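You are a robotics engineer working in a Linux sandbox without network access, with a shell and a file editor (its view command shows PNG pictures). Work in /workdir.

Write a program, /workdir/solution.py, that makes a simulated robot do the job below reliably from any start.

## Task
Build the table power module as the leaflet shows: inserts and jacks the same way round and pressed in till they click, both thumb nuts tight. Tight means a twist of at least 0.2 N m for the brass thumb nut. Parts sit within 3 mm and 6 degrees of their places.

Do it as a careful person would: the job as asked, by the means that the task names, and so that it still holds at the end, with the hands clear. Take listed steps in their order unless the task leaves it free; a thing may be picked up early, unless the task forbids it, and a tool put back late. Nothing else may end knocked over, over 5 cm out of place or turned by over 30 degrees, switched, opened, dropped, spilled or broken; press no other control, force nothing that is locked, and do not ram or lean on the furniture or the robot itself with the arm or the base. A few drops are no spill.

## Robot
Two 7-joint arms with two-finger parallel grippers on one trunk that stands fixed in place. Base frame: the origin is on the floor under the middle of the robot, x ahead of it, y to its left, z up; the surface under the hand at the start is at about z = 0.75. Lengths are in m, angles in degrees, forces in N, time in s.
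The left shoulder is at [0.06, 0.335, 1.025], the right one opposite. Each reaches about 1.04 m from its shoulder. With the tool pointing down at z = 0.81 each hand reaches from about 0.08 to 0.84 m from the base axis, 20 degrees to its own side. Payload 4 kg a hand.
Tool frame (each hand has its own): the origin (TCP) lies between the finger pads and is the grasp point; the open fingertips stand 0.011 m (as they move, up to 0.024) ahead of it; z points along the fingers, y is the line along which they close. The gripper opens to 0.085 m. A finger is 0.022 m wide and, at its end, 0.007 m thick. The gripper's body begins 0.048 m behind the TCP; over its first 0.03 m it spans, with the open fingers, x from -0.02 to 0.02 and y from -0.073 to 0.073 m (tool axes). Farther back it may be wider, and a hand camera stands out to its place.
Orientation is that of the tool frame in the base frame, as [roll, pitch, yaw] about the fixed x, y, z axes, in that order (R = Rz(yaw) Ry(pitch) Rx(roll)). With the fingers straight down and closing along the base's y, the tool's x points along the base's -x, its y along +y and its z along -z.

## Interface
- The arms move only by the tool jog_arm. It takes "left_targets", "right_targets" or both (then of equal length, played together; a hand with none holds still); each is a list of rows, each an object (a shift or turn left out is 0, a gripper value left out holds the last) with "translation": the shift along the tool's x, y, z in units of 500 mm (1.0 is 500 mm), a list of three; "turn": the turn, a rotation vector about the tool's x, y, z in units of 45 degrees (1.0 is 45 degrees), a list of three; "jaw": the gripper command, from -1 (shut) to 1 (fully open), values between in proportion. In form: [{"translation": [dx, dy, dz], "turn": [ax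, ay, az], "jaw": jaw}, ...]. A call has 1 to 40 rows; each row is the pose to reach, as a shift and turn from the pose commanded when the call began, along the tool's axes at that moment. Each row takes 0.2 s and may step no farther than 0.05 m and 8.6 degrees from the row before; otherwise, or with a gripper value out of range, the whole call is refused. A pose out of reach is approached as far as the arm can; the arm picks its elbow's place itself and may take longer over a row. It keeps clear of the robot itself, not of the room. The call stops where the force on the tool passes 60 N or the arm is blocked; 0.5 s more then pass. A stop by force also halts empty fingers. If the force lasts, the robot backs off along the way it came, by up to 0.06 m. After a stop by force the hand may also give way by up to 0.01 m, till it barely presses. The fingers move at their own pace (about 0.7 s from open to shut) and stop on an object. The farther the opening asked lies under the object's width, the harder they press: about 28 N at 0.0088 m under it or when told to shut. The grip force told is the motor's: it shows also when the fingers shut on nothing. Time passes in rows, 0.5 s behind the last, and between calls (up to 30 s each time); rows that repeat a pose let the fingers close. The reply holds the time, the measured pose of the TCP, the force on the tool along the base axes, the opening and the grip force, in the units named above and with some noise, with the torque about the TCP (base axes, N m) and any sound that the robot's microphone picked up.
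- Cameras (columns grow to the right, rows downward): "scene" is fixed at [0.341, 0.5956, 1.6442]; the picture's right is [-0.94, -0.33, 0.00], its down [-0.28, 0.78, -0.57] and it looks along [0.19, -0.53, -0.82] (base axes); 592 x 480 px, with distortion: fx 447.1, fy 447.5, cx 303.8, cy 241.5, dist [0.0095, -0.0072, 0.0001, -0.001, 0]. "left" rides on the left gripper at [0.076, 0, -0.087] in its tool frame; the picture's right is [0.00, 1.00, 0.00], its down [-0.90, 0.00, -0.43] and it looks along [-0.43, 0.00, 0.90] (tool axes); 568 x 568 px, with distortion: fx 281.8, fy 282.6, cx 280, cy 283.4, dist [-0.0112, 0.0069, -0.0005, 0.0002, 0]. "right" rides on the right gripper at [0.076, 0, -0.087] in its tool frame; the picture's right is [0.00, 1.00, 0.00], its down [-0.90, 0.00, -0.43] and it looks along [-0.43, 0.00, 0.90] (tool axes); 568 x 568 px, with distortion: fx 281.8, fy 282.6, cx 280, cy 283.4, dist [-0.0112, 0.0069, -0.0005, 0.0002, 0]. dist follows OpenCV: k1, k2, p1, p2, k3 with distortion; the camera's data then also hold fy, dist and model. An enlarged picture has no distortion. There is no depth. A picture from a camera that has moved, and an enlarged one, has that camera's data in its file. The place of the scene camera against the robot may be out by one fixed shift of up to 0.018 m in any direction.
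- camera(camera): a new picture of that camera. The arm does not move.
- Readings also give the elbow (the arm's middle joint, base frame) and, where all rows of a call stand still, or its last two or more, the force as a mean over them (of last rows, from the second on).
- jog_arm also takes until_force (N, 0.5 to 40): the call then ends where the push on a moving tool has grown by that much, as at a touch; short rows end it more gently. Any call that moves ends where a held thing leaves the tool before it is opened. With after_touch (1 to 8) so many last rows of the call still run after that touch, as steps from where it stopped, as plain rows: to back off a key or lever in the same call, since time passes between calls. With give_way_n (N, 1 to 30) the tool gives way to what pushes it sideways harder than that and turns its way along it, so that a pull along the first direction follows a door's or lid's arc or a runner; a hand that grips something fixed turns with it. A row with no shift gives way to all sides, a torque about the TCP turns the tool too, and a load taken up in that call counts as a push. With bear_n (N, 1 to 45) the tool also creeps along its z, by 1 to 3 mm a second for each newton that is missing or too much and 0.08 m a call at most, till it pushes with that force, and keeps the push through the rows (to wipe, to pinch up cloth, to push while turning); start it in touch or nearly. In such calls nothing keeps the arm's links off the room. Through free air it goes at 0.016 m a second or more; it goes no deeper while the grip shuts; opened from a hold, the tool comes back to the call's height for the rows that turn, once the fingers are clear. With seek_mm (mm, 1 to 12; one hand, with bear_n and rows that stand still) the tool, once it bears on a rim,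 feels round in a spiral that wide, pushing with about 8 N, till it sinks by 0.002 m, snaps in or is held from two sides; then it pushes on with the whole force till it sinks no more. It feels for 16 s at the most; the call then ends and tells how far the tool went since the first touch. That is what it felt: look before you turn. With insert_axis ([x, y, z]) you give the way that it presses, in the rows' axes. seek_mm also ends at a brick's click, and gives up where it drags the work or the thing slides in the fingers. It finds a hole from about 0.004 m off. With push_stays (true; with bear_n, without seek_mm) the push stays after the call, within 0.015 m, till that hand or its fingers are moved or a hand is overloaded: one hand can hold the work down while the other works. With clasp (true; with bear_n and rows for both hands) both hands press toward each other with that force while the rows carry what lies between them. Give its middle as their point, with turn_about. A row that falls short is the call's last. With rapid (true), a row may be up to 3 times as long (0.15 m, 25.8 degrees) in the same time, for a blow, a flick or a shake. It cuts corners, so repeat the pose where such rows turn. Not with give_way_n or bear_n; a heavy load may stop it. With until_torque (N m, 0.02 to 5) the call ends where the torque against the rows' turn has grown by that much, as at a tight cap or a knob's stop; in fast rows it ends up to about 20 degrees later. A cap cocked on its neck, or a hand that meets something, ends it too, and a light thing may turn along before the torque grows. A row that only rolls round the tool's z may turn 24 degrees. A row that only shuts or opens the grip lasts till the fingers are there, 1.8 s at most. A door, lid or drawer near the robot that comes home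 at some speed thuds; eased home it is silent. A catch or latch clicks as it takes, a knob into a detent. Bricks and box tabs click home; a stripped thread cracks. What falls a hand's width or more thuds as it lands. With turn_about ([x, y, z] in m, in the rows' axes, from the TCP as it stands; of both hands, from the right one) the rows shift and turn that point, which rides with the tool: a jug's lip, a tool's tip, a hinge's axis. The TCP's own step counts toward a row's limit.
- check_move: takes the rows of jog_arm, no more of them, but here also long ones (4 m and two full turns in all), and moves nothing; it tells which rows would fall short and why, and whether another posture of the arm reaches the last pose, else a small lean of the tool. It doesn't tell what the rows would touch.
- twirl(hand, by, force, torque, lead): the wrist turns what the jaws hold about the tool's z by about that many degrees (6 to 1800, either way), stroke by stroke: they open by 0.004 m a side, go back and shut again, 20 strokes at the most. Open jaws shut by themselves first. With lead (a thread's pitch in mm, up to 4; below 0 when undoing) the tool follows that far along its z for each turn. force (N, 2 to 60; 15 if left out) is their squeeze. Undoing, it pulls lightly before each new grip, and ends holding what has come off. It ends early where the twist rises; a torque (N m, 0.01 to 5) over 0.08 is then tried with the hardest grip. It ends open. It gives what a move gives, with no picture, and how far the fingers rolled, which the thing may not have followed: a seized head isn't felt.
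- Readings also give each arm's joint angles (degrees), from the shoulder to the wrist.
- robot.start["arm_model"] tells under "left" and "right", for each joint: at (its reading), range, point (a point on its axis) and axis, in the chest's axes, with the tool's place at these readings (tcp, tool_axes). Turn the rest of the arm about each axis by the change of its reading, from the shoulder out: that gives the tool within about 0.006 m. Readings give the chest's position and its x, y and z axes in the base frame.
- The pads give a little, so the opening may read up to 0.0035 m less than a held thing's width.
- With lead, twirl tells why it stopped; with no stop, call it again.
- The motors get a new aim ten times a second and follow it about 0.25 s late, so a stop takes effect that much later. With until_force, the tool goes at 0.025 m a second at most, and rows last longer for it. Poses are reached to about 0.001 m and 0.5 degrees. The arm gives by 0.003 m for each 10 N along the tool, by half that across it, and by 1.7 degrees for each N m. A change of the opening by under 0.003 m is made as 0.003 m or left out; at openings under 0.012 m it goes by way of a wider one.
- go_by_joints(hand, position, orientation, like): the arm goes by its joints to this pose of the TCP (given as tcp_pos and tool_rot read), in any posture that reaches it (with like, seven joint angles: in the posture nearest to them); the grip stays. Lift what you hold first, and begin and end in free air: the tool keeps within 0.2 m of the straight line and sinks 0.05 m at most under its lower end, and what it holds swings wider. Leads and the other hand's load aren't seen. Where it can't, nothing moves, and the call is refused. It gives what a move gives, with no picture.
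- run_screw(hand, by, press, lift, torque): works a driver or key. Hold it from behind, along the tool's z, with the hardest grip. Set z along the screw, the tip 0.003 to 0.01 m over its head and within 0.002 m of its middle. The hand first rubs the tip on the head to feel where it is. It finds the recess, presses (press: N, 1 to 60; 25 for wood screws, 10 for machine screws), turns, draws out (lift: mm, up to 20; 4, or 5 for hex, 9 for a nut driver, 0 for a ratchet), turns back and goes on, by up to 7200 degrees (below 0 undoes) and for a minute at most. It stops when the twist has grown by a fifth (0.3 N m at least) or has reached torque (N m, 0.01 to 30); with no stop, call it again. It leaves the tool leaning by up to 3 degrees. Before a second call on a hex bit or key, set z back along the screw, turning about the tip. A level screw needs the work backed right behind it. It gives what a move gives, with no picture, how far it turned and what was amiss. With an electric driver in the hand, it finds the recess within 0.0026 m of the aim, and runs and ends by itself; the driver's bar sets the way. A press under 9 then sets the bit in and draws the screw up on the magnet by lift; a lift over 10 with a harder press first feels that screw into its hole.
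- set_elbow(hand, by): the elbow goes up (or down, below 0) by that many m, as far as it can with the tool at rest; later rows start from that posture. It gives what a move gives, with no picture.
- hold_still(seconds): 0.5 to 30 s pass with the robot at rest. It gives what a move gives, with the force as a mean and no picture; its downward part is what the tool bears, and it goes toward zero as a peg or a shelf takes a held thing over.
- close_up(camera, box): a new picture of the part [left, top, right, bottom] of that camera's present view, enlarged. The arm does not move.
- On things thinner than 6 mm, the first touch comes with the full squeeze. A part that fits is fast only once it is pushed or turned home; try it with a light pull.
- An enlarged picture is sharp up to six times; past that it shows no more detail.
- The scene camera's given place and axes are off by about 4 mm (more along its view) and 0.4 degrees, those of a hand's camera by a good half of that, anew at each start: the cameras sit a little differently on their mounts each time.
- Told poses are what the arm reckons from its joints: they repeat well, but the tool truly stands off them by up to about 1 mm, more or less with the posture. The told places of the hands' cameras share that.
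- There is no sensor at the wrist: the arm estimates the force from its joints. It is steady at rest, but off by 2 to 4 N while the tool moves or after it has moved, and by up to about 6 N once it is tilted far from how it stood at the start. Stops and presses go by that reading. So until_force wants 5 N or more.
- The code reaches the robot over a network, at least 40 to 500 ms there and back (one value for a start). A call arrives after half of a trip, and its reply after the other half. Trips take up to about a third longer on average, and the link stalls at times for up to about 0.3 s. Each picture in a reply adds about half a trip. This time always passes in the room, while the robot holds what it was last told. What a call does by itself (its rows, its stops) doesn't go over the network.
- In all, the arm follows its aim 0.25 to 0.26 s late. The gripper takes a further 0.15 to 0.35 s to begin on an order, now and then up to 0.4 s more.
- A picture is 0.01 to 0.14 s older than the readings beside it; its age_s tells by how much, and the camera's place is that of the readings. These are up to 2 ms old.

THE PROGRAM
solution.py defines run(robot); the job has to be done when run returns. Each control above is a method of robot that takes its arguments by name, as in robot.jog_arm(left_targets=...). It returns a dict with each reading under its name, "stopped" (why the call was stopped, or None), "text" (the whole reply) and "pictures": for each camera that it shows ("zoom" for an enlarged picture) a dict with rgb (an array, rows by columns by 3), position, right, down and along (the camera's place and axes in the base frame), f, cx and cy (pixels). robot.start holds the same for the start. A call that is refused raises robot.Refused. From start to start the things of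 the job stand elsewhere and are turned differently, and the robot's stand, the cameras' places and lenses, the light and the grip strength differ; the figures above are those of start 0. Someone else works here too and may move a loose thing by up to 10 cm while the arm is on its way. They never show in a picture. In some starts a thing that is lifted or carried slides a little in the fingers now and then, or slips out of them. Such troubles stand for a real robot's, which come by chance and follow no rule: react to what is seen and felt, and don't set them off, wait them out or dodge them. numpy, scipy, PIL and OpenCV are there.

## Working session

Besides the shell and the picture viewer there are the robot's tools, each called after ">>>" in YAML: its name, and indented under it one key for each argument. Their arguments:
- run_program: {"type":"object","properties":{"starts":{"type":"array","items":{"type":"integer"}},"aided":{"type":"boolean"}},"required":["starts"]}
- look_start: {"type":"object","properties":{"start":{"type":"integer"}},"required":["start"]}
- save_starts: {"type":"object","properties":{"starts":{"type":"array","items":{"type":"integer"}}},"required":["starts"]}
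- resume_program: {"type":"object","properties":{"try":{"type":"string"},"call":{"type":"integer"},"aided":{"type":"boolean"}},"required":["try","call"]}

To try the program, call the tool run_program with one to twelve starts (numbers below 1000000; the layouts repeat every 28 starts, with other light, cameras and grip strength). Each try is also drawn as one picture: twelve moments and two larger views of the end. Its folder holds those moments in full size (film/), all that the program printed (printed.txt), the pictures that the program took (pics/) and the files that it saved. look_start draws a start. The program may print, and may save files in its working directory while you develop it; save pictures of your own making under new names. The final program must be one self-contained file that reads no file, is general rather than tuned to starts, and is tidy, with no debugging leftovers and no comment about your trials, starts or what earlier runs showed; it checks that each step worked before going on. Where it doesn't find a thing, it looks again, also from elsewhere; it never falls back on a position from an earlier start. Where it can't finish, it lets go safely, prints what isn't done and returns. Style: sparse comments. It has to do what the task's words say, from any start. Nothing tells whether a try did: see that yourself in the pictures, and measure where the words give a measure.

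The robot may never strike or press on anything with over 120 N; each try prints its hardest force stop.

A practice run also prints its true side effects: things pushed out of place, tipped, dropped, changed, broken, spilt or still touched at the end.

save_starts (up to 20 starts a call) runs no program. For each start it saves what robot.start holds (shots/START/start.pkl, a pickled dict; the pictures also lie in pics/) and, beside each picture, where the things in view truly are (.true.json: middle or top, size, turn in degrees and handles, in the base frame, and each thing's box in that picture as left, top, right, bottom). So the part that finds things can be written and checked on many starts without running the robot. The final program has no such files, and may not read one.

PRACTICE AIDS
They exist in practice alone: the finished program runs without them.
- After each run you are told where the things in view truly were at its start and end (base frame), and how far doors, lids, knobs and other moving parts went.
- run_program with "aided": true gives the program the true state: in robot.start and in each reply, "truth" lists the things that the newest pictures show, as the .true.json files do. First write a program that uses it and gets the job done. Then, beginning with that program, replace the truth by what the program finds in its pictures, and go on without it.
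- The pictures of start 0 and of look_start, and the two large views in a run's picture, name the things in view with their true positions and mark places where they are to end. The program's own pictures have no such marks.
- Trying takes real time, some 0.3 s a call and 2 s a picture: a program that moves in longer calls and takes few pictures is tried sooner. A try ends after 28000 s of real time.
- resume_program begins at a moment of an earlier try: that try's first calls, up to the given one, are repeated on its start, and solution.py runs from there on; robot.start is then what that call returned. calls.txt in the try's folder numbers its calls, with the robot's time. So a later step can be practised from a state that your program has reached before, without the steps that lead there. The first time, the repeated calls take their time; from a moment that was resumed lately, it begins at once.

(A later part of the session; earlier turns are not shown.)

```bash
cd /workdir && cat src/g_job.py
```

```text
# ---------------------------------------------------------------- looking

COLOURS = ('red', 'blue', 'yellow', 'green', 'grey')
LOOKOUTS = ((-0.06, 0.23), (-0.02, 0.04), (-0.24, 0.12), (-0.08, 0.42))


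class Lost(Trouble):
    """The module is not where it was."""


class Missing(Trouble):
    """A part was not seen from anywhere."""


def facing_down(position, yaw=180, lean=0):
    return pose(position) @ turn(Y, -lean) @ turn(Z, yaw) @ DOWN


def convincing(fit, view, boxes, expected=False):
    """Whether a fit shows a part; less is asked where one was seen before, and glare may hide its colour."""
    if fit.shape is FRAME:
        return fit.body > (0.55 if expected else 0.7) and fit.evidence > 150
    share = cover(view, fit.shape, fit.pose, boxes) or 0
    if fit.shape in INSERTS:
        marked = fit.mark > 0.7 and fit.evidence > 80
        return fit.evidence > 35 and fit.body > (0.5 if expected or marked else 0.76) and (marked or share > 0.3)
    sharp = fit.body > 0.7 and fit.evidence > (25 if expected else 42)
    return (sharp and (expected or share > 0.12)) or (share > 0.5 and fit.evidence > (12 if expected else 22))


def vanished(part, view, boxes):
    """Whether the view shows the part's place, but neither its colour nor its outline there."""
    share = cover(view, part.shape, part.pose, boxes)
    return share is not None and share < 0.3 and refine(part.shape, part.pose, [view], LEVEL, boxes=boxes).body < 0.5


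class Watcher:
    """The link to the robot, and what its cameras tell about the scene."""

    def __init__(self, robot):
        self.robot, self.state = robot, robot.start
        self.arms = [Arm(self, 'left'), Arm(self, 'right')]
        self.scene, self.steps, self.clicks, self.pops = None, list(STEPS), 0, 0
        self.dismissed, self.searched = [], False

    def call(self, control, **arguments):
        try:
            reply = getattr(self.robot, control)(**arguments)
        except self.robot.Refused as refusal:
            raise Trouble(f'{control} was refused: {refusal}') from None
        sounds = ' '.join(line for line in reply['text'].splitlines() if line.startswith('heard'))
        self.clicks, self.pops = self.clicks + sounds.count('snap'), self.pops + sounds.count('pop')
        trace(self, control, arguments, reply)  # dbg
        return reply

    def act(self, control, **arguments):
        self.state = self.call(control, **arguments)
        return self.state

    def park(self, arm):
        if not arm.parked:
            arm.move(arm.route(facing_down((0.36, 0.56 * arm.side, 1.0), 180 + 30 * arm.side)))
            arm.parked = True

    def make_way(self, arm):
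        for other in self.arms:
            if other is not arm and other.load is None:
                self.park(other)

    def picture(self, arm):
        picture = self.call('camera', camera=arm.name)['pictures'][arm.name]
        return View(picture, arm.pose, arm.opening, arm.mount, arm.board_tint)

    def close_up(self, arm, view, point, size):
        """An enlarged picture of about that width round the point."""
        limits = np.array(view.rgb.shape[1::-1])
        slant = np.linalg.norm(point - view.eye) / (view.grain(point) * view.picture['f'])
        half = int(np.clip(size / 2 / view.grain(point) * slant, 47, limits.min() // 2 - 1))
        middle = np.clip(view.pixels(point), half, limits - half).astype(int)
        reply = self.call('close_up', camera=arm.name, box=[*(middle - half).tolist(), *(middle + half).tolist()])
        return View(reply['pictures']['zoom'], arm.pose, arm.opening, arm.mount, arm.board_tint)

    def find_channel(self):
        """Both cameras look down on the table; returns the channel's pose and their views."""
        for x, y in ((0.56, 0.05), (0.46, 0.0), (0.60, -0.08), (0.58, 0.16)):
            for arm in self.arms:
                arm.by_joints(arm.leaned(facing_down((x, y + 0.25 * arm.side, 1.12), lean=9)))
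            views = [self.picture(arm) for arm in self.arms]
            for arm, view in zip(self.arms, views):
                arm.board_tint = view.board = board_chroma(view.rgb)
            board = find_board(views)
            if board is not None:
                module = self.scene.module if self.scene else CHANNEL
                fit = best(refine(module, T @ inverse(BOARD_PLACE), views, LEVEL, reaches=(8, 5, 3, 2))
                           for T in (board, board @ turn(Z, 180)))
                note(self, 'channel', fit.pose[:3, 3] / MM, rotation_vector(fit.pose), fit.body)  # dbg
                if fit.body > 0.3:
                    return fit.pose, views
        raise Trouble('the board with the channel was not found')

    def calibrate(self, arm, first_view):
        scene, views = self.scene, [first_view]
        middle = scene.channel[:3, 3]
        for yaw in (180 + 90 * arm.side, 180, 180 - 90 * arm.side):
            arm.travel(arm.leaned(facing_down(middle + (-0.04 * (yaw == 180), 0.06 * arm.side, 0.134), yaw)))
            views.append(self.picture(arm))
            views.append(self.close_up(arm, views[-1], middle + 0.12 * arm.side * Y, 0.16))
        arm.mount, scene.channel = find_mount(views, scene.channel, scene.board)
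        note(self, 'cal', arm.name, arm.mount[:3, 3] / MM, rotation_vector(arm.mount), scene.channel[:3, 3] / MM, np.array([Fit(CHANNEL, scene.channel, [v]).body for v in views]))  # dbg

    def register(self, views, boxes):
        """Where the module stands as these views show it."""
        scene, boxes = self.scene, boxes + self.scene.things()

        def fitted(shift, *reaches):
            return refine(scene.module, shifted(scene.channel, shift * MM * Y), views, (0.02, 0.02, 3e-4, 0.01, 0.01, 2),
                          reaches=(*reaches, 3, 2, 1.3, 0.8, 0.6), boxes=boxes)

        fit = fitted(0, 4)
        if fit.body < 0.55 or fit.mark < 0.5:
            note(self, 'register first', fit.body, fit.mark)  # dbg
            fit = best([fit] + [fitted(shift, 12, 8, 5) for shift in range(-30, 31, 10)])
        note(self, 'register', fit.pose[:3, 3] / MM, rotation_vector(fit.pose)[2], round(fit.body, 2), round(fit.mark, 2))  # dbg
        if fit.body < 0.42:
            raise Lost('the channel was not seen where it was')
        scene.channel = levelled(CHANNEL, shifted(fit.pose, Z * (scene.channel[2, 3] - fit.pose[2, 3])))
        return fit.pose

    def wanted(self, colour):
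        """The small parts of that colour that are still to be fitted."""
        return [shape for shape, _ in self.steps if shape.colour == colour and shape is not FRAME]

    def examine(self, arm, view, colour, point, earlier=None, radius=0.022):
        """Looks closely at a place and notes the part that is there, if any."""
        scene, shapes = self.scene, list(dict.fromkeys(self.wanted(colour) + ([earlier.shape] if earlier else [])))
        boxes = scene.solids()
        close = self.close_up(arm, view, point, 2 * radius + (0.05 if shapes[0] in INSERTS else 0.02))
        fit = locate(shapes, close, point, boxes, radius)
        if earlier:
            fit = best([fit, polish(earlier.shape, earlier.pose, [close], boxes.near(point, 0.14))])
        same = earlier and np.linalg.norm(earlier.position - fit.pose[:3, 3]) < 0.015
        note(self, 'examine', fit.shape.name, fit.pose[:3, 3] / MM, 'tilt %.0f' % between(fit.pose[:3, 2], Z), 'body %.2f mark %.2f ev %.0f' % (fit.body, fit.mark, fit.evidence), cover(close, fit.shape, fit.pose, boxes))  # dbg
        keep(self, close, fit.shape, fit.pose)  # dbg
        if not convincing(fit, close, boxes, same) or scene.taken(fit.shape, fit.pose[:3, 3]):
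            note(self, '  rejected')  # dbg
            return None
        scene.loose.append(Part.seen(fit, close, boxes, earlier if same else None))
        note(self, '  is', scene.loose[-1].shape.name, [round(g[0]) for g in scene.loose[-1].guesses[:3]]) if not scene.loose[-1].sure or scene.loose[-1].shape is not fit.shape else 0  # dbg
        return scene.loose[-1]

    def examine_frame(self, view, earlier=None):
        scene = self.scene
        boxes = scene.solids().grown(MM)
        for expected in (True, False) if earlier else (False,):
            T = earlier.pose if expected else find_frame(view, scene.channel[:3, 3], boxes).pose
            fit = rested(refine(FRAME, T, [view], FRAME_PLAY, T[:3, :3], boxes=boxes), [view], scene.solids())
            note(self, 'frame', fit.pose[:3, 3] / MM, rotation_vector(fit.pose), round(fit.body, 2), round(fit.evidence))  # dbg
            keep(self, view, FRAME, fit.pose)  # dbg
            if convincing(fit, view, boxes, expected):
                scene.loose.append(Part([(0, FRAME, fit.pose)], earlier.looks + 1 if expected else 0))
                return scene.loose[-1]
        return None

    def observe(self, arm, view, focus=None, margin=0.12):
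        """Brings the loose parts up to date from the view; returns the focus as it is now seen."""
        scene = self.scene
        around, reach = (focus.position, 0.17) if focus else (view.eye, 0.5)
        for part in list(scene.loose):
            if part is focus or vanished(part, view, scene.solids(part)):
                scene.loose.remove(part)
                note(self, 'gone', part.shape.name) if part is not focus else 0  # dbg
        if focus and focus.shape is FRAME:
            focus = self.examine_frame(view, focus)
        elif focus:
            focus = self.examine(arm, view, focus.shape.colour, focus.position, focus)
        if reach > 0.3 and self.lacking(FRAME):
            self.examine_frame(view)
        cell = 3 * MM
        points = grid(around * (1, 1, 0) + TABLE * Z, int(reach / cell), cell)
        near = np.all(np.abs(apply(inverse(scene.board), points))[..., :2] < BOARD.half[:2] + margin, -1)
        for colour in filter(self.wanted, COLOURS):
            shape = self.wanted(colour)[0]
            for point in patches(view, shape, points, near, cell, scene.explained(shape)):
                point = view.onto(point, BOARD_TOP + shape.half.min())
                known = scene.things().grown(4 * MM).hide(point[None], view.eye)[0]
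                tried = any(other == colour and np.linalg.norm(point - p) < 0.025 for other, p in self.dismissed)
                if not (known or tried or self.examine(arm, view, colour, point)):
                    self.dismissed.append((colour, point))
        return focus

    def look_out(self, arm, x, y, margin=0.12):
        place = self.scene.board[:3, 3] * (1, 1, 0) + (x, y * arm.side, 1.12)
        arm.travel(arm.leaned(facing_down(place, lean=9)), OPEN)
        view, self.dismissed = self.picture(arm), []
        self.observe(arm, view, margin=margin)
        return view

    def candidates(self, shape):
        """The loose parts that are of that kind or, failing those, may be."""
        return [part for part in self.scene.loose if part.shape is shape] \
            or [part for part in self.scene.loose if part.belief(shape) >= -CERTAIN]

    def lacking(self, shape):
        """Whether fewer parts of that size are known than are still to be fitted."""
        return sum(np.all(part.shape.half == shape.half) for part in self.scene.loose) \
            < sum(np.all(other.half == shape.half) for other, _ in self.steps)

    def find(self, shape):
        """The candidates for a step; looks round, ever more widely, while a part is missing."""
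        arms = sorted(self.arms, key=lambda arm: arm.parked)
        for (x, y), arm in itertools.product(LOOKOUTS, arms):
            if self.candidates(shape) and (self.searched or not self.lacking(shape)):
                break
            view = self.look_out(arm, x, y, 0.12 if (x, y) in LOOKOUTS[:2] else 0.25)
            if shape in INSERTS and self.wanted('grey') and (x, y) == LOOKOUTS[1]:
                # A grey insert that lies on the channel does not stand out by its colour.
                for along in (0, 0.05, 0.1, 0.15):
                    point = self.scene.channel[:3, 3] + (0, (along + 0.02) * arm.side, 0.02)
                    if self.lacking(shape):
                        self.examine(arm, view, 'grey', point, radius=0.04)
        self.searched = True
        if not self.candidates(shape):
            raise Missing(f'the {shape.name} was not found')
        return self.candidates(shape)

    def other_view(self, part):
        """An arm and a pose from which to see the part's face, with the camera far from where it is now."""
        options, obstacles = [], self.scene.obstacles()
        for arm, yaw, back in itertools.product(self.arms, range(45, 316, 45), (0, 0.06, 0.12)):
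            T = arm.leaned(facing_down(part.position + (-back, 0, 0.14), yaw) @ pose(0.03 * X))
            if np.isfinite(arm.strain(T)) and hand_boxes(OPEN).moved(T).clearance(obstacles) > 0.01:
                away = min(np.linalg.norm((T - arm.pose)[:3, 0]), 1.5) * (not arm.parked)
                facing = part.pose[:3, 2] @ unit(apply(T, EYE) - part.position)
                options.append((away + 8 * facing - between(T[:3, 2], -Z) / 20 - arm.strain(T) - 30 * back, arm, T))
        if not options:
            raise Trouble(f'the {part.shape.name} is out of reach')
        return max(options, key=lambda o: o[0])[1:]


# ---------------------------------------------------------------- the job

STROKE, LEAD, TIGHT = 180, 0.5 * MM, 0.27
NUT_OPEN = 0.036


def feed(shape):
    """Heights over its place at which a part meets the rim, has surely passed it, and comes to rest unpressed."""
    return {FRAME: (0.028, 0.008, 0), NUT: (0.016, 0.011, 0.006)}.get(
        shape, (0.026, 0.014, 0.002) if shape in INSERTS else (0.016, 0.008, 0.002))


def row(roll=0.0, sink=0.0, opening=None):
    """A row that rolls the tool about its axis and moves it along that."""
    jaw = {} if opening is None else {'jaw': 2 * opening / OPEN - 1}
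    return {'turn': [0, 0, roll / 45], 'translation': [0, 0, sink / 0.5], **jaw}


class Job(Watcher):
    offered = False

    def choose(self, shape, goals):
        """The part to deal with next and the best move for it, if there is one."""
        scene, parts = self.scene, self.find(shape)
        for part in scene.on_module():
            return part, next_move(scene, self.arms, part, goals if part in parts else None)
        plans = [plan for plan in (next_move(scene, self.arms, part, goals) for part in parts) if plan]
        if not plans and parts[0].looks:
            others = sorted(scene.loose, key=lambda part: part.boxes.clearance(parts[0].boxes))
            others = [part for part in others if part not in parts and part.boxes.clearance(parts[0].boxes) < 0.06]
            plans = itertools.islice(filter(None, (next_move(scene, self.arms, part, None) for part in others)), 1)
        plan = min(plans, key=lambda plan: plan.cost, default=None)
        return plan.part if plan else parts[0], plan

    def approach(self, shape, goals):
        """Brings a hand over a part and returns a plan that was made from a close look at it."""
< truncated lines 278-339 >
...  """Fits the load, taking it to have slid in the fingers only where the pictures clearly say so."""
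        shape, axes, expected = arm.load.shape, arm.pose[:3, :3], arm.pose @ arm.load.pose
        firm = refine(shape, expected, views, (0.0007, 0.001, 0.0007, 0.01, 0.02, 0.02), axes)
        starts = [shifted(turned(expected, turn(axes[:, 1], pitch)), slide * axes[:, 2])
                  for pitch, slide in ((0, 0), (10, 0.002), (-10, 0.002), (0, 0.005))]
        play = (0.01, 0.001, 0.01, 10 if shape is FRAME else 0.01, 20, 0.02)
        slid = best(refine(shape, T, views, play, axes, (5, 5, 3, 2, 1.3, 0.8, 0.6)) for T in starts)
        for f in (firm, slid):  # dbg
            note(self, 'held', axes.T @ (f.pose - expected)[:3, 3] / MM, axes.T @ rotation_vector(f.pose @ inverse(expected)), 'body %.2f mark %.2f ev %.0f' % (f.body, f.mark, f.evidence))  # dbg
        fit = slid if slid.evidence > 1.12 * firm.evidence + 2 else firm
        keep(self, views[-1], shape, fit.pose)  # dbg
        if fit.evidence > 10:
            arm.load.pose = inverse(arm.pose) @ fit.pose
        if fit.evidence <= 10 or apart(fit.pose, expected)[1] > 14:
            raise Trouble(f'the {shape.name} has shifted in the fingers')
        others = [] if shape in (NUT, FRAME) else QUARTERS
        if any(Fit(shape, fit.pose @ quarter, views).evidence > fit.evidence + 8 for quarter in others):
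            raise Trouble(f'the {shape.name} is the wrong way round in the hand')

    def aim(self, arm, place):
        """Looks at the load and at the module; returns the pose of the tool that puts the load in its place."""
        scene, load = self.scene, arm.load
        self.carry(arm, scene.channel @ place @ inverse(load.pose))
        view, middle = self.picture(arm), (arm.pose @ load.pose)[:3, 3]
        if load.shape is FRAME:
            return self.sight_frame(arm, view) @ place @ inverse(load.pose)
        views = [view, self.close_up(arm, view, (scene.channel @ place)[:3, 3], 0.15)]
        self.measure_load(arm, [self.close_up(arm, view, middle, 2.2 * np.linalg.norm(load.shape.half) + 0.01)])
        channel = self.register(views, load.shape.boxes.moved(arm.pose @ load.pose).grown(2 * MM))
        keep(self, views[1], scene.module, channel)  # dbg
        return channel @ place @ inverse(load.pose)

    def sight_frame(self, arm, own_view):
        """The hand's own camera cannot see the frame's ends, so the other hand's camera helps from two angles."""
        helper, expected = self.arms[arm.side > 0], arm.pose @ arm.load.pose
        end = expected[:3, 3] + STUD * MM * helper.side * Y
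        frame = FRAME.boxes.moved(expected).grown(4 * MM)
        hand = hand_boxes(arm.opening).moved(arm.pose).grown(5 * MM)
        sightings = []
        for beyond, height in ((0.045, 1.05), (0.11, 0.96)):
            place = end * (1, 1, 0) + (-0.03, beyond * helper.side, height)
            helper.travel(helper.leaned(facing_down(place, 180 + 90 * helper.side)), OPEN)
            view = self.picture(helper)
            sightings.append([view, self.close_up(helper, view, end - 0.02 * Z, 0.16)])
        self.park(helper)
        theirs, own = [self.register(views, frame + hand) for views in sightings], self.register([own_view], frame)
        for channel, views in zip(theirs, sightings):
            for view in views:
                view.camera, view.hand = own @ inverse(channel) @ view.camera, view.hand + hand
        self.measure_load(arm, [own_view] + [views[1] for views in sightings])
        return own

    def lower(self, arm, place):
        """Feeds the load over the rim, down to where it catches."""
        rim, passed, catch = feed(arm.load.shape)
        for _ in range(3):
            tool = self.aim(arm, place)
            arm.move([shifted(tool, (rim + 0.007) * Z)])
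            arm.creep([shifted(tool, (rim + 0.005) * Z), shifted(tool, (catch - MM) * Z)], step=0.0025)
            note(self, 'lowered', (arm.pose - tool)[:3, 3] / MM, rotation_vector(arm.pose @ inverse(tool)), arm.force)  # dbg
            arm.check_load()
            for options in ({}, {'seek_mm': 4}):
                if arm.pose[2, 3] - tool[2, 3] > passed:
                    arm.bear(10, 8, **options)
                    note(self, 'sought' if options else 'nudged', (arm.pose - tool)[:3, 3] / MM, arm.force)  # dbg
                    arm.relax()
                    arm.check_load()
            if arm.pose[2, 3] - tool[2, 3] < passed:
                return
        raise Trouble(f'the {arm.load.shape.name} does not go on')

    def press(self, arm, forces):
        """Pushes down harder and harder until there is a click."""
        clicks = self.clicks
        for force in forces:
            if self.clicks == clicks:
                arm.bear(force, 8)
                note(self, 'pressed', arm.pose[:3, 3] / MM, arm.force, self.clicks - clicks)  # dbg
        arm.relax(5)
        return self.clicks > clicks

    def holds_fast(self, arm):
        """A light pull."""
        before = arm.pose[2, 3]
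        arm.rise(0.005)
        fast = arm.pose[2, 3] - before < 0.0015
        note(self, 'pull', (arm.pose[2, 3] - before) / MM, arm.force)  # dbg
        arm.rise(-0.005)
        return fast

    def bring(self, shape, place):
        """Takes a part to its place, if need be by way of a rest, and lets go; tells whether it is known to be fast."""
        yaws, snaps = {FRAME: (0, 180), NUT: range(0, 360, 30)}.get(shape, (0,)), shape not in (FRAME, NUT)
        for _ in range(7):
            channel = self.scene.channel
            plan = self.approach(shape, np.array([channel @ place @ turn(Z, yaw) for yaw in yaws]))
            arm = plan.arm
            self.take(plan)
            if shape is not FRAME and apart(plan.part.pose, channel @ place)[0] < 0.008 and self.holds_fast(arm):
                self.offered = True
                self.let_go(arm, 0.007)
                return snaps
            if plan.final:
                self.offered = True
                self.lower(arm, inverse(channel) @ plan.target)
                clicked = snaps and self.press(arm, (28, 36))
                self.let_go(arm, 0.007)
                return clicked
            placed = self.put_down(arm, plan.target)
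            self.scene.loose.append(plan.part.moved(placed @ inverse(plan.part.pose)))
        raise Trouble(f'the {shape.name} could not be turned the right way')

    def inspect(self, arm, shape, place):
        """Looks at a place; the part's pose and its height above the place, or None if it does not sit there."""
        scene, catch = self.scene, feed(shape)[2]
        goal = scene.channel @ place
        offset = (-0.03, 0, 0.23) if shape is FRAME else (0.02, 0, 0.085 - place[2, 3])
        arm.travel(arm.leaned(facing_down(goal[:3, 3] + offset)), 0.06)
        view = self.picture(arm)
        ends = (STUD * MM, -STUD * MM) if shape is FRAME else (0,)
        views = [self.close_up(arm, view, apply(goal, end * Y), 0.1) for end in ends]
        goal = self.register([view] + views, shape.boxes.moved(shifted(goal, catch / 2 * Z)).grown(catch / 2 + MM)) @ place
        boxes = scene.module.boxes.moved(goal @ inverse(place)).grown(-MM)
        fit = best(refine(shape, shifted(goal, height * Z), views, (2e-4, 2e-4, 0.01, 0.3, 0.3, 0.3), boxes=boxes)
                   for height in np.arange(0, catch + MM, 0.002))
        offset = apply(inverse(goal) @ fit.pose, np.outer(ends, Y)) - np.outer(ends, Y)
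        note(self, 'inspect', shape.name, offset.ravel() / MM, 'body %.2f mark %.2f ev %.0f' % (fit.body, fit.mark, fit.evidence), cover(views[0], shape, fit.pose, boxes))  # dbg
        keep(self, views[0], shape, fit.pose)  # dbg
        seen = convincing(fit, view, boxes, True) if shape is NUT else fit.body > 0.5 and fit.mark > 0.5
        near = np.all(np.abs(offset - catch / 2 * Z) < catch / 2 * Z + 0.003)
        return (fit.pose, offset[0, 2]) if seen and near else None

    def nearer_arm(self, point):
        return min(self.arms, key=lambda arm: np.linalg.norm(point - arm.shoulder) + 0.02 * arm.parked)

    def secure(self, shape, place):
        """Checks a part that was left at its place and makes it fast; tells whether it now is."""
        arm = self.nearer_arm((self.scene.channel @ place)[:3, 3])
        sitting = self.inspect(arm, shape, place)
        if sitting is None:
            self.offered = False
            return False
        if shape is FRAME:
            return True
        if shape is NUT:
            tight = self.screw_down(arm, *sitting)
            sitting = self.inspect(arm, shape, place)
            return tight and sitting is not None and sitting[1] < 0.002
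        if self.push_home(arm, shape, sitting[0]):
            return True
        self.scene.loose.append(Part([(0, shape, sitting[0])]))
        self.offered = False
        return False

    def push_home(self, arm, shape, T):
        """Presses on the part's top with the fingertips, on an insert to either side of a rocker."""
        opening = 0.03 if shape in INSERTS else 0.0
        tool = arm.leaned(facing_down(T[:3, 3] + (shape.half[2] + tip_ahead(opening)) * Z))
        arm.travel(shifted(tool, 0.015 * Z), opening)
        arm.creep([shifted(tool, -MM * Z)], step=0.0025)
        clicked = self.press(arm, (32, 44))
        arm.lift_off()
        return clicked

    def screw_down(self, arm, T, height):
        """Turns the nut in half turns, by its upper rim so as to pass over the jack; tells whether it got tight."""
        tool = arm.leaned(facing_down(T[:3, 3] + (tip_ahead(0.026) + 1.5 * MM) * Z), REACH - 0.005)
        tool = arm.with_roll(tool[:3, 3], tool[:3, 2], -STROKE / 2 * arm.side)
        arm.travel(arm.leaned(shifted(tool, 0.025 * Z), REACH), NUT_OPEN)
        if not arm.creep([tool]):
            raise Trouble('the fingers met something beside the thumb nut')
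        arm.grip(0)
        strokes, resisted = max(round(height / LEAD), 0), 0
        for stroke in range(strokes + 8):
            if abs(arm.opening - 0.0255) > 0.002:
                self.let_go(arm, 0.008)
                raise Trouble('the thumb nut was missed on its stud')
            if stroke < strokes:
                arm.jog([row(angle, 2 * LEAD * angle / STROKE) for angle in np.linspace(0, STROKE, 9)[1:]])
            else:
                resisted = resisted + 1 if self.resists(arm) else 0
            note(self, 'stroke', stroke, resisted, (arm.pose - T)[:3, 3] / MM, arm.reading('joint angles')[6], arm.opening, arm.force, arm.reading('torque')[2], round(arm.elbow_swing()))  # dbg
            if resisted == 2:
                break
            again = -LEAD * (stroke < strokes)
            arm.jog([row(opening=NUT_OPEN)] + [row(angle, -0.01) for angle in np.linspace(0, -STROKE, 9)]
                    + [row(-STROKE, again)] * 2 + [row(-STROKE, again, 0)])
        self.let_go(arm, 0.01)
        return resisted == 2

    def resists(self, arm):
        """A slow stroke; tells whether the twist rose to that of a tight nut, over which the fingers then slip."""
        start = arm.pose
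        stopped = arm.jog([row(angle) for angle in np.linspace(0, STROKE, 41)[1:]], until_torque=TIGHT)['stopped']
        if stopped:
            rest = STROKE / 2 + wrap(STROKE / 2 - angle_about(start[:3, 2], start[:3, 0], arm.pose[:3, 0]))
            arm.jog([row(angle) for angle in np.linspace(0, rest, min(int(abs(rest) / 4.5) + 2, 41))[1:]])
        return bool(stopped) and 'torque' in stopped

    def set_aside(self, arm):
        part = Part([(0, arm.load.shape, arm.pose @ arm.load.pose)])
        targets = rest_poses(self.scene, part, levelled(part.shape, part.pose)[2, :3])
        if not len(targets):
            raise Trouble(f'there is no free place for the {part.shape.name}')
        tools = targets @ inverse(arm.load.pose)
        placed = self.put_down(arm, targets[np.argmin(arm.strain(tools) + arm.detour(tools))])
        self.scene.loose.append(Part([(0, part.shape, placed)]))
        self.offered = False

    def free_hands(self):
        """Puts down what a hand still holds and lifts the hands off the work."""
        for arm in self.arms:
            try:
                arm.relax()
                if arm.load is not None:
                    arm.grip(0)
                    arm.check_load()
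                    self.set_aside(arm)
            except Trouble as trouble:
                print(f'While freeing the {arm.name} hand: {trouble}')
                note(self, 'FREE', trouble)  # dbg
            if arm.load is not None:
                arm.creep([shifted(arm.pose, (TABLE + 0.02 - arm.pose[2, 3]) * Z)])
            if arm.pose[2, 3] < CARRY - 0.01 or arm.load is not None:
                self.let_go(arm, 0.007)

    def step(self, shape, place):
        """Fits one part, trying again after a trouble."""
        self.offered, patience = False, 8
        while patience > 0:
            try:
                if self.offered and self.secure(shape, place):
                    return
                if not self.offered and (self.bring(shape, place) or self.secure(shape, place)):
                    return
                patience -= 1
            except Trouble as trouble:
                print(f'Trying again: {trouble}')
                note(self, 'TROUBLE', trouble)  # dbg
                patience -= 4 if isinstance(trouble, Missing) else 1
                self.free_hands()
                if isinstance(trouble, Lost):
                    self.scene.channel = self.find_channel()[0]
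            self.searched = False
        raise Trouble(f'the {shape.name} could not be fitted')

    def press_again(self):
        """After the sound of a catch letting go, presses on what was fitted until that has clicked back."""
        for shape, place in reversed(self.scene.built):
            if self.pops > 0 and shape not in (FRAME, NUT):
                T = self.scene.channel @ place
                self.pops -= self.push_home(self.nearer_arm(T[:3, 3]), shape, T)
        self.pops = 0

    def work(self):
        channel, views = self.find_channel()
        self.scene = Scene(channel)
        for arm, view in zip(self.arms, views):
            self.calibrate(arm, view)
            self.look_out(arm, *LOOKOUTS[0])
        while self.steps:
            self.step(*self.steps[0])
            note(self, 'DONE', self.steps[0][0].name)  # dbg
            self.scene.add(*self.steps.pop(0))
            self.press_again()

    def withdraw(self):
        arm = self.arms[1]
        arm.travel(arm.leaned(facing_down((0.56, 0.03, 1.12), lean=9)), OPEN)


def run(robot):
    job = Job(robot)
    for stage in (job.work, job.free_hands, job.withdraw):
        try:
            stage()
        except Trouble as trouble:
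            print(f'Stopped: {trouble}')
    print('Not done: ' + ', '.join(shape.name for shape, _ in job.steps) if job.steps else 'The module is built.')
    finish(job)  # dbg
```

```bash
cd /workdir && sed -n 275,342p src/g_job.py
```

```text
    def approach(self, shape, goals):
        """Brings a hand over a part and returns a plan that was made from a close look at it."""
        fresh = None
        for _ in range(9):
            part, plan = self.choose(shape, goals)
            if plan and not (part.doubtful and part.looks == 1):
                arm, tool = plan.arm, part.pose @ plan.grasp
                hover = arm.leaned(shifted(tool, 0.10 * upwards(tool)))
                there = np.all(np.array(apart(arm.pose, hover)) < (0.03, 25))
                if part is fresh and (there or part.looks > 3):
                    note(self, 'plan', part.shape.name, arm.name, 'final' if plan.final else plan.target[:3, 3] / MM, 'tilts %.0f %.0f' % tuple(between((T @ plan.grasp)[:3, 2], -Z) for T in (part.pose, plan.target)), 'cost %.1f' % plan.cost, plan.opening - plan.width, arm.joints(tool)[0].round())  # dbg
                    if not there:
                        arm.travel(hover, plan.opening)
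                    return plan
            else:
                note(self, 'other view', part.shape.name, plan is not None)  # dbg
                arm, hover = self.other_view(part)
            arm.travel(hover, max(0.05, plan.opening) if plan else OPEN)
            fresh = self.observe(arm, self.picture(arm), part)
        raise Trouble(f'no way was found to take the {shape.name}')

    def take(self, plan):
        arm, part = plan.arm, plan.part
        tool = part.pose @ plan.grasp
        way = upwards(tool)
        arm.move([shifted(tool, (LIFT + 0.01) * way)], plan.opening)
        self.scene.loose.remove(part)
        if not arm.creep([shifted(tool, LIFT * way), tool]):
            raise Trouble(f'the fingers met something beside the {part.shape.name}')
        tool = arm.pose
        arm.grip(0)
        note(self, 'grip', arm.opening, plan.width, (inverse(part.pose @ plan.grasp) @ arm.pose)[:3, 3] / MM, arm.reading('grip_force'))  # dbg
        if not -0.004 < arm.opening - plan.width < 0.003:
            self.let_go(arm, 0.012)
            raise Trouble(f'the {part.shape.name} was missed')
        held = inverse(plan.grasp)
        held[[0, 2], 3] = (inverse(tool) @ part.pose)[[0, 2], 3]
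        arm.load, arm.width = Part([(0, part.shape, held)]), arm.opening

    def carry(self, arm, tool):
        """Takes the load to a place over that pose of the tool."""
        arm.travel(arm.leaned(shifted(tool, max(CARRY - tool[2, 3], 0.06) * Z)))
        arm.check_load()

    def let_go(self, arm, slack=0.008):
        arm.relax(5)
        arm.grip(min(arm.opening + slack, OPEN))
        arm.load = None
        arm.lift_off()

    def put_down(self, arm, target):
        tool = target @ inverse(arm.load.pose)
        self.carry(arm, tool)
        arm.move([shifted(tool, 0.03 * Z)])
        arm.creep([shifted(tool, -0.5 * MM * Z)], limit=6, step=0.004)
        arm.relax()
        arm.check_load()
        placed = arm.pose @ arm.load.pose
        note(self, 'put', placed[:3, 3] / MM, (placed - target)[:3, 3] / MM, arm.force)  # dbg
        self.let_go(arm, 0.012)
        return placed

    def measure_load(self, arm, views):
        """Fits the load, taking it to have slid in the fingers only where the pictures clearly say so."""
        shape, axes, expected = arm.load.shape, arm.pose[:3, :3], arm.pose @ arm.load.pose
        firm = refine(shape, expected, views, (0.0007, 0.001, 0.0007, 0.01, 0.02, 0.02), axes)
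        starts = [shifted(turned(expected, turn(axes[:, 1], pitch)), slide * axes[:, 2])
```

```bash
cd /workdir && cat src/a_geometry.py src/b_arm.py
```

```text
"""Builds the table power module: six inserts, two data jacks, the face frame and two thumb nuts.

Poses are 4 x 4 matrices in the base frame; lengths are in m and angles in degrees.
"""
import collections
import copy
import functools
import itertools

import cv2
import numpy as np
from scipy import fft
from scipy.spatial.transform import Rotation

MM = 0.001
X, Y, Z = np.eye(3)
TABLE = 0.750
BOARD_TOP = TABLE + 8 * MM


# ---------------------------------------------------------------- geometry

def unit(v):
    return v / np.maximum(np.linalg.norm(v, axis=-1, keepdims=True), 1e-12)


def dot(a, b):
    return np.sum(a * b, axis=-1)


def wrap(angle):
    return (angle + 180) % 360 - 180


def between(a, b):
    return np.degrees(np.arccos(np.clip(dot(unit(a), unit(b)), -1, 1)))


def angle_about(axis, a, b):
    return np.degrees(np.arctan2(dot(np.cross(a, b), axis), dot(a, b) - dot(a, axis) * dot(b, axis)))


def pose(position=(0, 0, 0), axes=np.eye(3)):
    T = np.eye(4)
    T[:3, :3], T[:3, 3] = axes, position
    return T


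def turn(axis, angle):
    return pose(axes=Rotation.from_rotvec(np.asarray(axis) * angle, degrees=True).as_matrix())


def swing(a, b):
    """The shortest turn that takes direction a to direction b."""
    return turn(unit(np.cross(a, b)), between(a, b))


def shifted(T, by):
    return pose(by) @ T


def turned(T, by, about=None):
    about = T[:3, 3] if about is None else about
    return pose(about) @ by @ pose(-about) @ T


def inverse(T):
    return np.linalg.inv(T)


def apply(T, points):
    return points @ np.swapaxes(T[..., :3, :3], -1, -2) + (T[..., None, :3, 3] if T.ndim > 2 else T[:3, 3])


def rotation_vector(T):
    return Rotation.from_matrix(T[:3, :3]).as_rotvec(degrees=True)


def apart(A, B):
    """Distance and angle between two poses."""
    return np.linalg.norm(A[:3, 3] - B[:3, 3]), np.linalg.norm(rotation_vector(inverse(A) @ B))


def blend(A, B, share):
    vector = rotation_vector(inverse(A) @ B)
    return shifted(A @ turn(vector, share), share * (B[:3, 3] - A[:3, 3]))


DOWN = turn(Y, 180)
SIGNS = np.array(list(itertools.product((-1, 1), repeat=3)))


class Boxes:
    """Rectangular blocks, each with a pose and half sizes."""

    def __init__(self, poses=(), halves=()):
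        self.poses, self.halves = np.reshape(poses, (-1, 4, 4)), np.reshape(halves, (-1, 3))

    def __add__(self, other):
        return Boxes(np.concatenate([self.poses, other.poses]), np.concatenate([self.halves, other.halves]))

    def moved(self, T):
        return Boxes(T @ self.poses, self.halves)

    def grown(self, by):
        return Boxes(self.poses, self.halves + by)

    def corners(self):
        return apply(self.poses, SIGNS * self.halves[:, None]).reshape(-1, 3)

    def near(self, point, radius):
        outside = np.maximum(np.abs(apply(inverse(self.poses), point[None])[:, 0]) - self.halves, 0)
        keep = np.linalg.norm(outside, axis=1) < radius
        return Boxes(self.poses[keep], self.halves[keep])

    def crossings(self, points, ways):
        """At what multiples of their ways the lines from the points enter and leave each box."""
        start = apply(inverse(self.poses), points)
        way = ways @ self.poses[:, :3, :3] + 1e-9
        reach = np.sign(way) * self.halves[:, None]
        return ((-reach - start) / way).max(-1), ((reach - start) / way).min(-1)

    def hide(self, points, eye):
        """Which points have a box between them and the eye."""
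        hidden = []
        for some in np.array_split(points, 1 + len(points) // 3000):
            enter, leave = self.crossings(some, eye - some)
            hidden.append((np.maximum(enter, 0) < np.minimum(leave, 1)).any(0))
        return np.concatenate(hidden)

    def gaps_below(self, points):
        """How far each point could sink before it meets a box or the table."""
        enter, leave = self.crossings(points, -Z[None])
        gaps = np.where((enter < leave) & (enter > -0.012), enter, np.inf)
        return np.minimum(gaps.min(0, initial=np.inf), points[:, 2] - TABLE)

    def clearance(self, others, sweep=(0, 0, 0)):
        """The least gap to the other boxes while these are shifted by sweep; negative where they overlap."""
        a, b = np.broadcast_arrays(self.poses[:, None, :3, :3].swapaxes(-1, -2), others.poses[:, :3, :3].swapaxes(-1, -2))
        axes = unit(np.concatenate([a, b] + [np.cross(a, b[..., [i], :] + 1e-6) for i in range(3)], -2))
        sweep = np.array(sweep) / 2
        offset = others.poses[:, :3, 3] - self.poses[:, None, :3, 3] - sweep
        gaps = np.abs(dot(axes, offset[..., None, :])) - np.abs(axes @ sweep)
        gaps -= dot(np.abs(axes @ a.swapaxes(-1, -2)), self.halves[:, None, None])
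        gaps -= dot(np.abs(axes @ b.swapaxes(-1, -2)), others.halves[:, None])
        return gaps.max(-1).min(initial=np.inf)


def block(centre, size, yaw=0):
    """One box, given in mm."""
    return Boxes(pose(np.array(centre) * MM) @ turn(Z, yaw), np.array(size) * MM / 2)


# ---------------------------------------------------------------- arms

UPPER_ARM, FOREARM, HAND = 0.4208, 0.3143, 0.3095
REACH = 0.726
OPEN = 0.085
CARRY = TABLE + 0.145


def tip_ahead(opening):
    """How far the fingertips stand ahead of the TCP."""
    return np.sqrt(0.0575 ** 2 - (opening / 2 - 0.0055) ** 2) - 0.033


class Trouble(Exception):
    """A step went wrong; the scene has to be looked at again."""


class Arm:
    def __init__(self, job, name):
        self.job, self.name = job, name
        self.side = 1 if name == 'left' else -1
        self.shoulder = np.array(job.state['chest position']) + [0.06, 0.335 * self.side, 0]
        self.mount, self.board_tint = np.eye(4), None
        self.parked, self.load, self.width, self.idle = False, None, 0.0, 0.0

    def reading(self, key):
        return np.array(self.job.state[f'{self.name}_{key}'], float)

    @property
    def pose(self):
        return pose(self.reading('tcp_pos'), Rotation.from_euler('xyz', self.reading('tool_rot'), degrees=True).as_matrix())

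    @property
    def opening(self):
        return float(self.reading('grip_width'))

    @property
    def force(self):
        return self.reading('ft_force')

    def links(self, position, z):
        """Directions of upper arm and forearm with the elbow up, the elbow's axis and the wrist's distance."""
        wrist = position - HAND * z - self.shoulder
        span = np.linalg.norm(wrist, axis=-1, keepdims=True)
        out = wrist / span
        up = unit(Z - out[..., 2:] * out)
        along = np.clip((UPPER_ARM ** 2 - FOREARM ** 2 + span ** 2) / (2 * span), -UPPER_ARM, UPPER_ARM)
        elbow = along * out + np.sqrt(UPPER_ARM ** 2 - along ** 2) * up
        return elbow / UPPER_ARM, unit(wrist - elbow), np.cross(up, out), span[..., 0]

    def joints(self, T):
        """Joint angles for tool poses with the elbow up, and the distance from shoulder to wrist."""
        z = T[..., :3, 2]
        upper, fore, hinge, span = self.links(T[..., :3, 3], z)
        wrist_hinge = unit(np.cross(fore, z))
        angles = [-self.side * angle_about(Z, Y, hinge), angle_about(hinge, Z, upper), 0 * span, between(upper, fore),
                  self.side * angle_about(fore, hinge, wrist_hinge), between(fore, z),
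                  self.side * angle_about(z, wrist_hinge, -T[..., :3, 1])]
        return np.stack(angles, -1), span

    def strain(self, T):
        """0 for a comfortable pose, growing towards the arm's limits and infinite beyond them."""
        q, span = self.joints(T)
        q = np.moveaxis(np.abs(q), -1, 0)
        across = -self.side * (T[..., 1, 3] - HAND * T[..., 1, 2])
        used = np.stack([(span - 0.695) / (REACH - 0.695), (0.42 - span) / 0.09, (q[4] - 75) / 40,
                         (q[5] - 105) / 9, (40 - q[5]) / 20, (q[6] - 130) / 32, (across - 0.15) / 0.13])
        return np.where(used.max(0) > 1, np.inf, np.sum(np.maximum(used, 0) ** 2, 0))

    def detour(self, T):
        """A small cost for poses that are far from the hand's present one."""
        here = self.pose
        agreement = np.einsum('...ij,ij', T[..., :3, :3], here[:3, :3])
        return np.linalg.norm(T[..., :2, 3] - here[:2, 3], axis=-1) * 2 + 0.3 * np.sqrt(np.maximum(3 - agreement, 0))

    def leaned(self, T, reach=REACH - 0.008):
        """T, leaned outwards as far as the reach demands."""
        out = unit((T[:3, 3] - self.shoulder) * [1, 1, 0])
        for _ in range(120):
            if self.joints(T)[1] <= reach:
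                break
            T = turned(T, turn(np.cross(out, Z), 0.5))
        return T

    def with_roll(self, position, z, roll):
        fore = self.links(position, z)[1]
        y = -turn(z, self.side * roll)[:3, :3] @ unit(np.cross(fore, z))
        return pose(position, np.stack([np.cross(y, z), y, z], 1))

    def send(self, path, opening=None, **options):
        """One call through the poses of path, given as steps from where the tool is."""
        back = inverse(self.pose)
        rows = [{'translation': ((back @ T)[:3, 3] / 0.5).tolist(), 'turn': (rotation_vector(back @ T) / 45).tolist()}
                for T in path]
        return self.jog(rows, opening, **options)

    def jog(self, rows, opening=None, **options):
        if opening is not None:
            rows = [dict(row, jaw=float(np.clip(2 * opening / OPEN - 1, -1, 1))) for row in rows]
        self.parked = False
        return self.job.act('jog_arm', **{f'{self.name}_targets': rows}, **options)

    def follow(self, corners, opening=None, step=0.045, **options):
        """Runs through the corners at an even pace, easing in and out, in as few calls as may be."""
        corners = [self.pose] + list(corners)
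        gaps = np.array([apart(a, b) for a, b in zip(corners, corners[1:])])
        marks = np.concatenate([[0], np.cumsum(np.maximum(gaps[:, 0] / step, gaps[:, 1] / 7.0) + 1e-6)])
        count = int(np.ceil(marks[-1]))
        paces = np.ones(count) if count < 3 else np.concatenate([[0.5], np.ones(count - 1), [0.5]])
        path = []
        for mark in np.cumsum(paces) / paces.sum() * marks[-1]:
            i = min(np.searchsorted(marks, mark, 'right'), len(corners) - 1)
            path.append(blend(corners[i - 1], corners[i], (mark - marks[i - 1]) / (marks[i] - marks[i - 1])))
        while path:
            here = self.pose
            count = len(list(itertools.takewhile(lambda T: apart(here, T)[1] < 95, path[:40])))
            reply = self.send(path[:count], opening, **options)
            if reply['stopped']:
                break
            if count < len(path) and np.any(np.array(apart(self.pose, path[count - 1])) > (0.004, 1.2)):
                raise Trouble(f'the {self.name} arm fell short')
            path = path[count:]
        return reply

    def move(self, corners, opening=None, step=0.045):
        """A move through free air that has to arrive."""
        reply = self.follow(corners, opening, step)
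        if reply['stopped']:
            raise Trouble(f'the {self.name} arm was stopped: {reply["stopped"]}')
        if np.any(np.array(apart(self.pose, corners[-1])) > (0.008, 3)):
            raise Trouble(f'the {self.name} arm fell short')

    def creep(self, corners, opening=None, limit=8, step=0.005):
        """A slow move that ends at a touch; tells whether it arrived."""
        for _ in range(3):
            before = self.pose
            reply = self.follow(corners, opening, step, until_force=limit)
            if not reply['stopped'] or apart(self.pose, corners[-1])[0] < 1.5 * MM:
                return True
            if apart(self.pose, before)[0] < 2 * MM:
                break
            corners = corners[-1:]
        return False

    def rise(self, height):
        self.send([shifted(self.pose, height * Z)])

    def lift_off(self):
        """Rises from the work; the move is cut short once where the fingers lose touch with it."""
        goal = self.leaned(shifted(self.pose, 0.05 * upwards(self.pose)), REACH)
        if self.follow([goal])['stopped']:
            self.move([goal])

    def grip(self, opening):
        self.jog([{}], opening)

    def check_load(self):
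        if self.opening < self.width - 0.005:
            name, self.load = self.load.shape.name, None
            raise Trouble(f'the {name} slipped out')

    def bear(self, force, rows, **options):
        """Pushes straight down with that force."""
        self.jog([{}] * rows, bear_n=force, insert_axis=(-self.pose[2, :3]).tolist(), **options)

    def relax(self, rest=1):
        """Gently takes a push back to about that force, so that nothing jumps when the fingers open."""
        for _ in range(4):
            surplus = self.force[2] - self.idle - rest
            if surplus < 2.5:
                return
            self.follow([shifted(self.pose, min(surplus / 1400, 0.025) * Z)], step=0.003)

    def route(self, goal, height=CARRY):
        """Corners that lead up, across with the wrist rolling the way that it can, and down to the goal."""
        start = self.pose
        if np.all(np.array(apart(start, goal)) < (0.02, 12)):
            return [goal]
        a, b = (self.leaned(shifted(T, Z * max(height - T[2, 3], 0)), REACH if T[2, 3] >= height else REACH - 0.008)
                for T in (start, goal))
        actual = self.reading('joint angles')[6]
        first, last = actual + wrap(self.joints(a)[0][6] - actual), self.joints(b)[0][6]
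        across = []
        for share in np.linspace(0, 1, 25)[1:-1]:
            T = self.with_roll(a[:3, 3] + share * (b[:3, 3] - a[:3, 3]), unit(a[:3, 2] + share * (b[:3, 2] - a[:3, 2])),
                               first + share * (last - first))
            across.append(self.leaned(T, REACH))
        return [a] + across + [b, goal]

    def travel(self, goal, opening=None, height=CARRY):
        self.job.make_way(self)
        self.move(self.route(goal, height), opening)
        if abs(self.elbow_swing()) > 35:
            self.job.act('set_elbow', hand=self.name, by=0.3)
        self.idle = self.force[2]

    def elbow_swing(self):
        """How far the elbow stands from its highest place, as an angle about the line from shoulder to wrist."""
        T = self.pose
        out = unit(T[:3, 3] - HAND * T[:3, 2] - self.shoulder)
        return angle_about(out, Z, self.reading('elbow') - self.shoulder)

    def by_joints(self, T):
        self.parked = False
        self.job.act('go_by_joints', hand=self.name, position=T[:3, 3].tolist(), like=self.joints(T)[0].tolist(),
                     orientation=Rotation.from_matrix(T[:3, :3]).as_euler('xyz', degrees=True).tolist())
```

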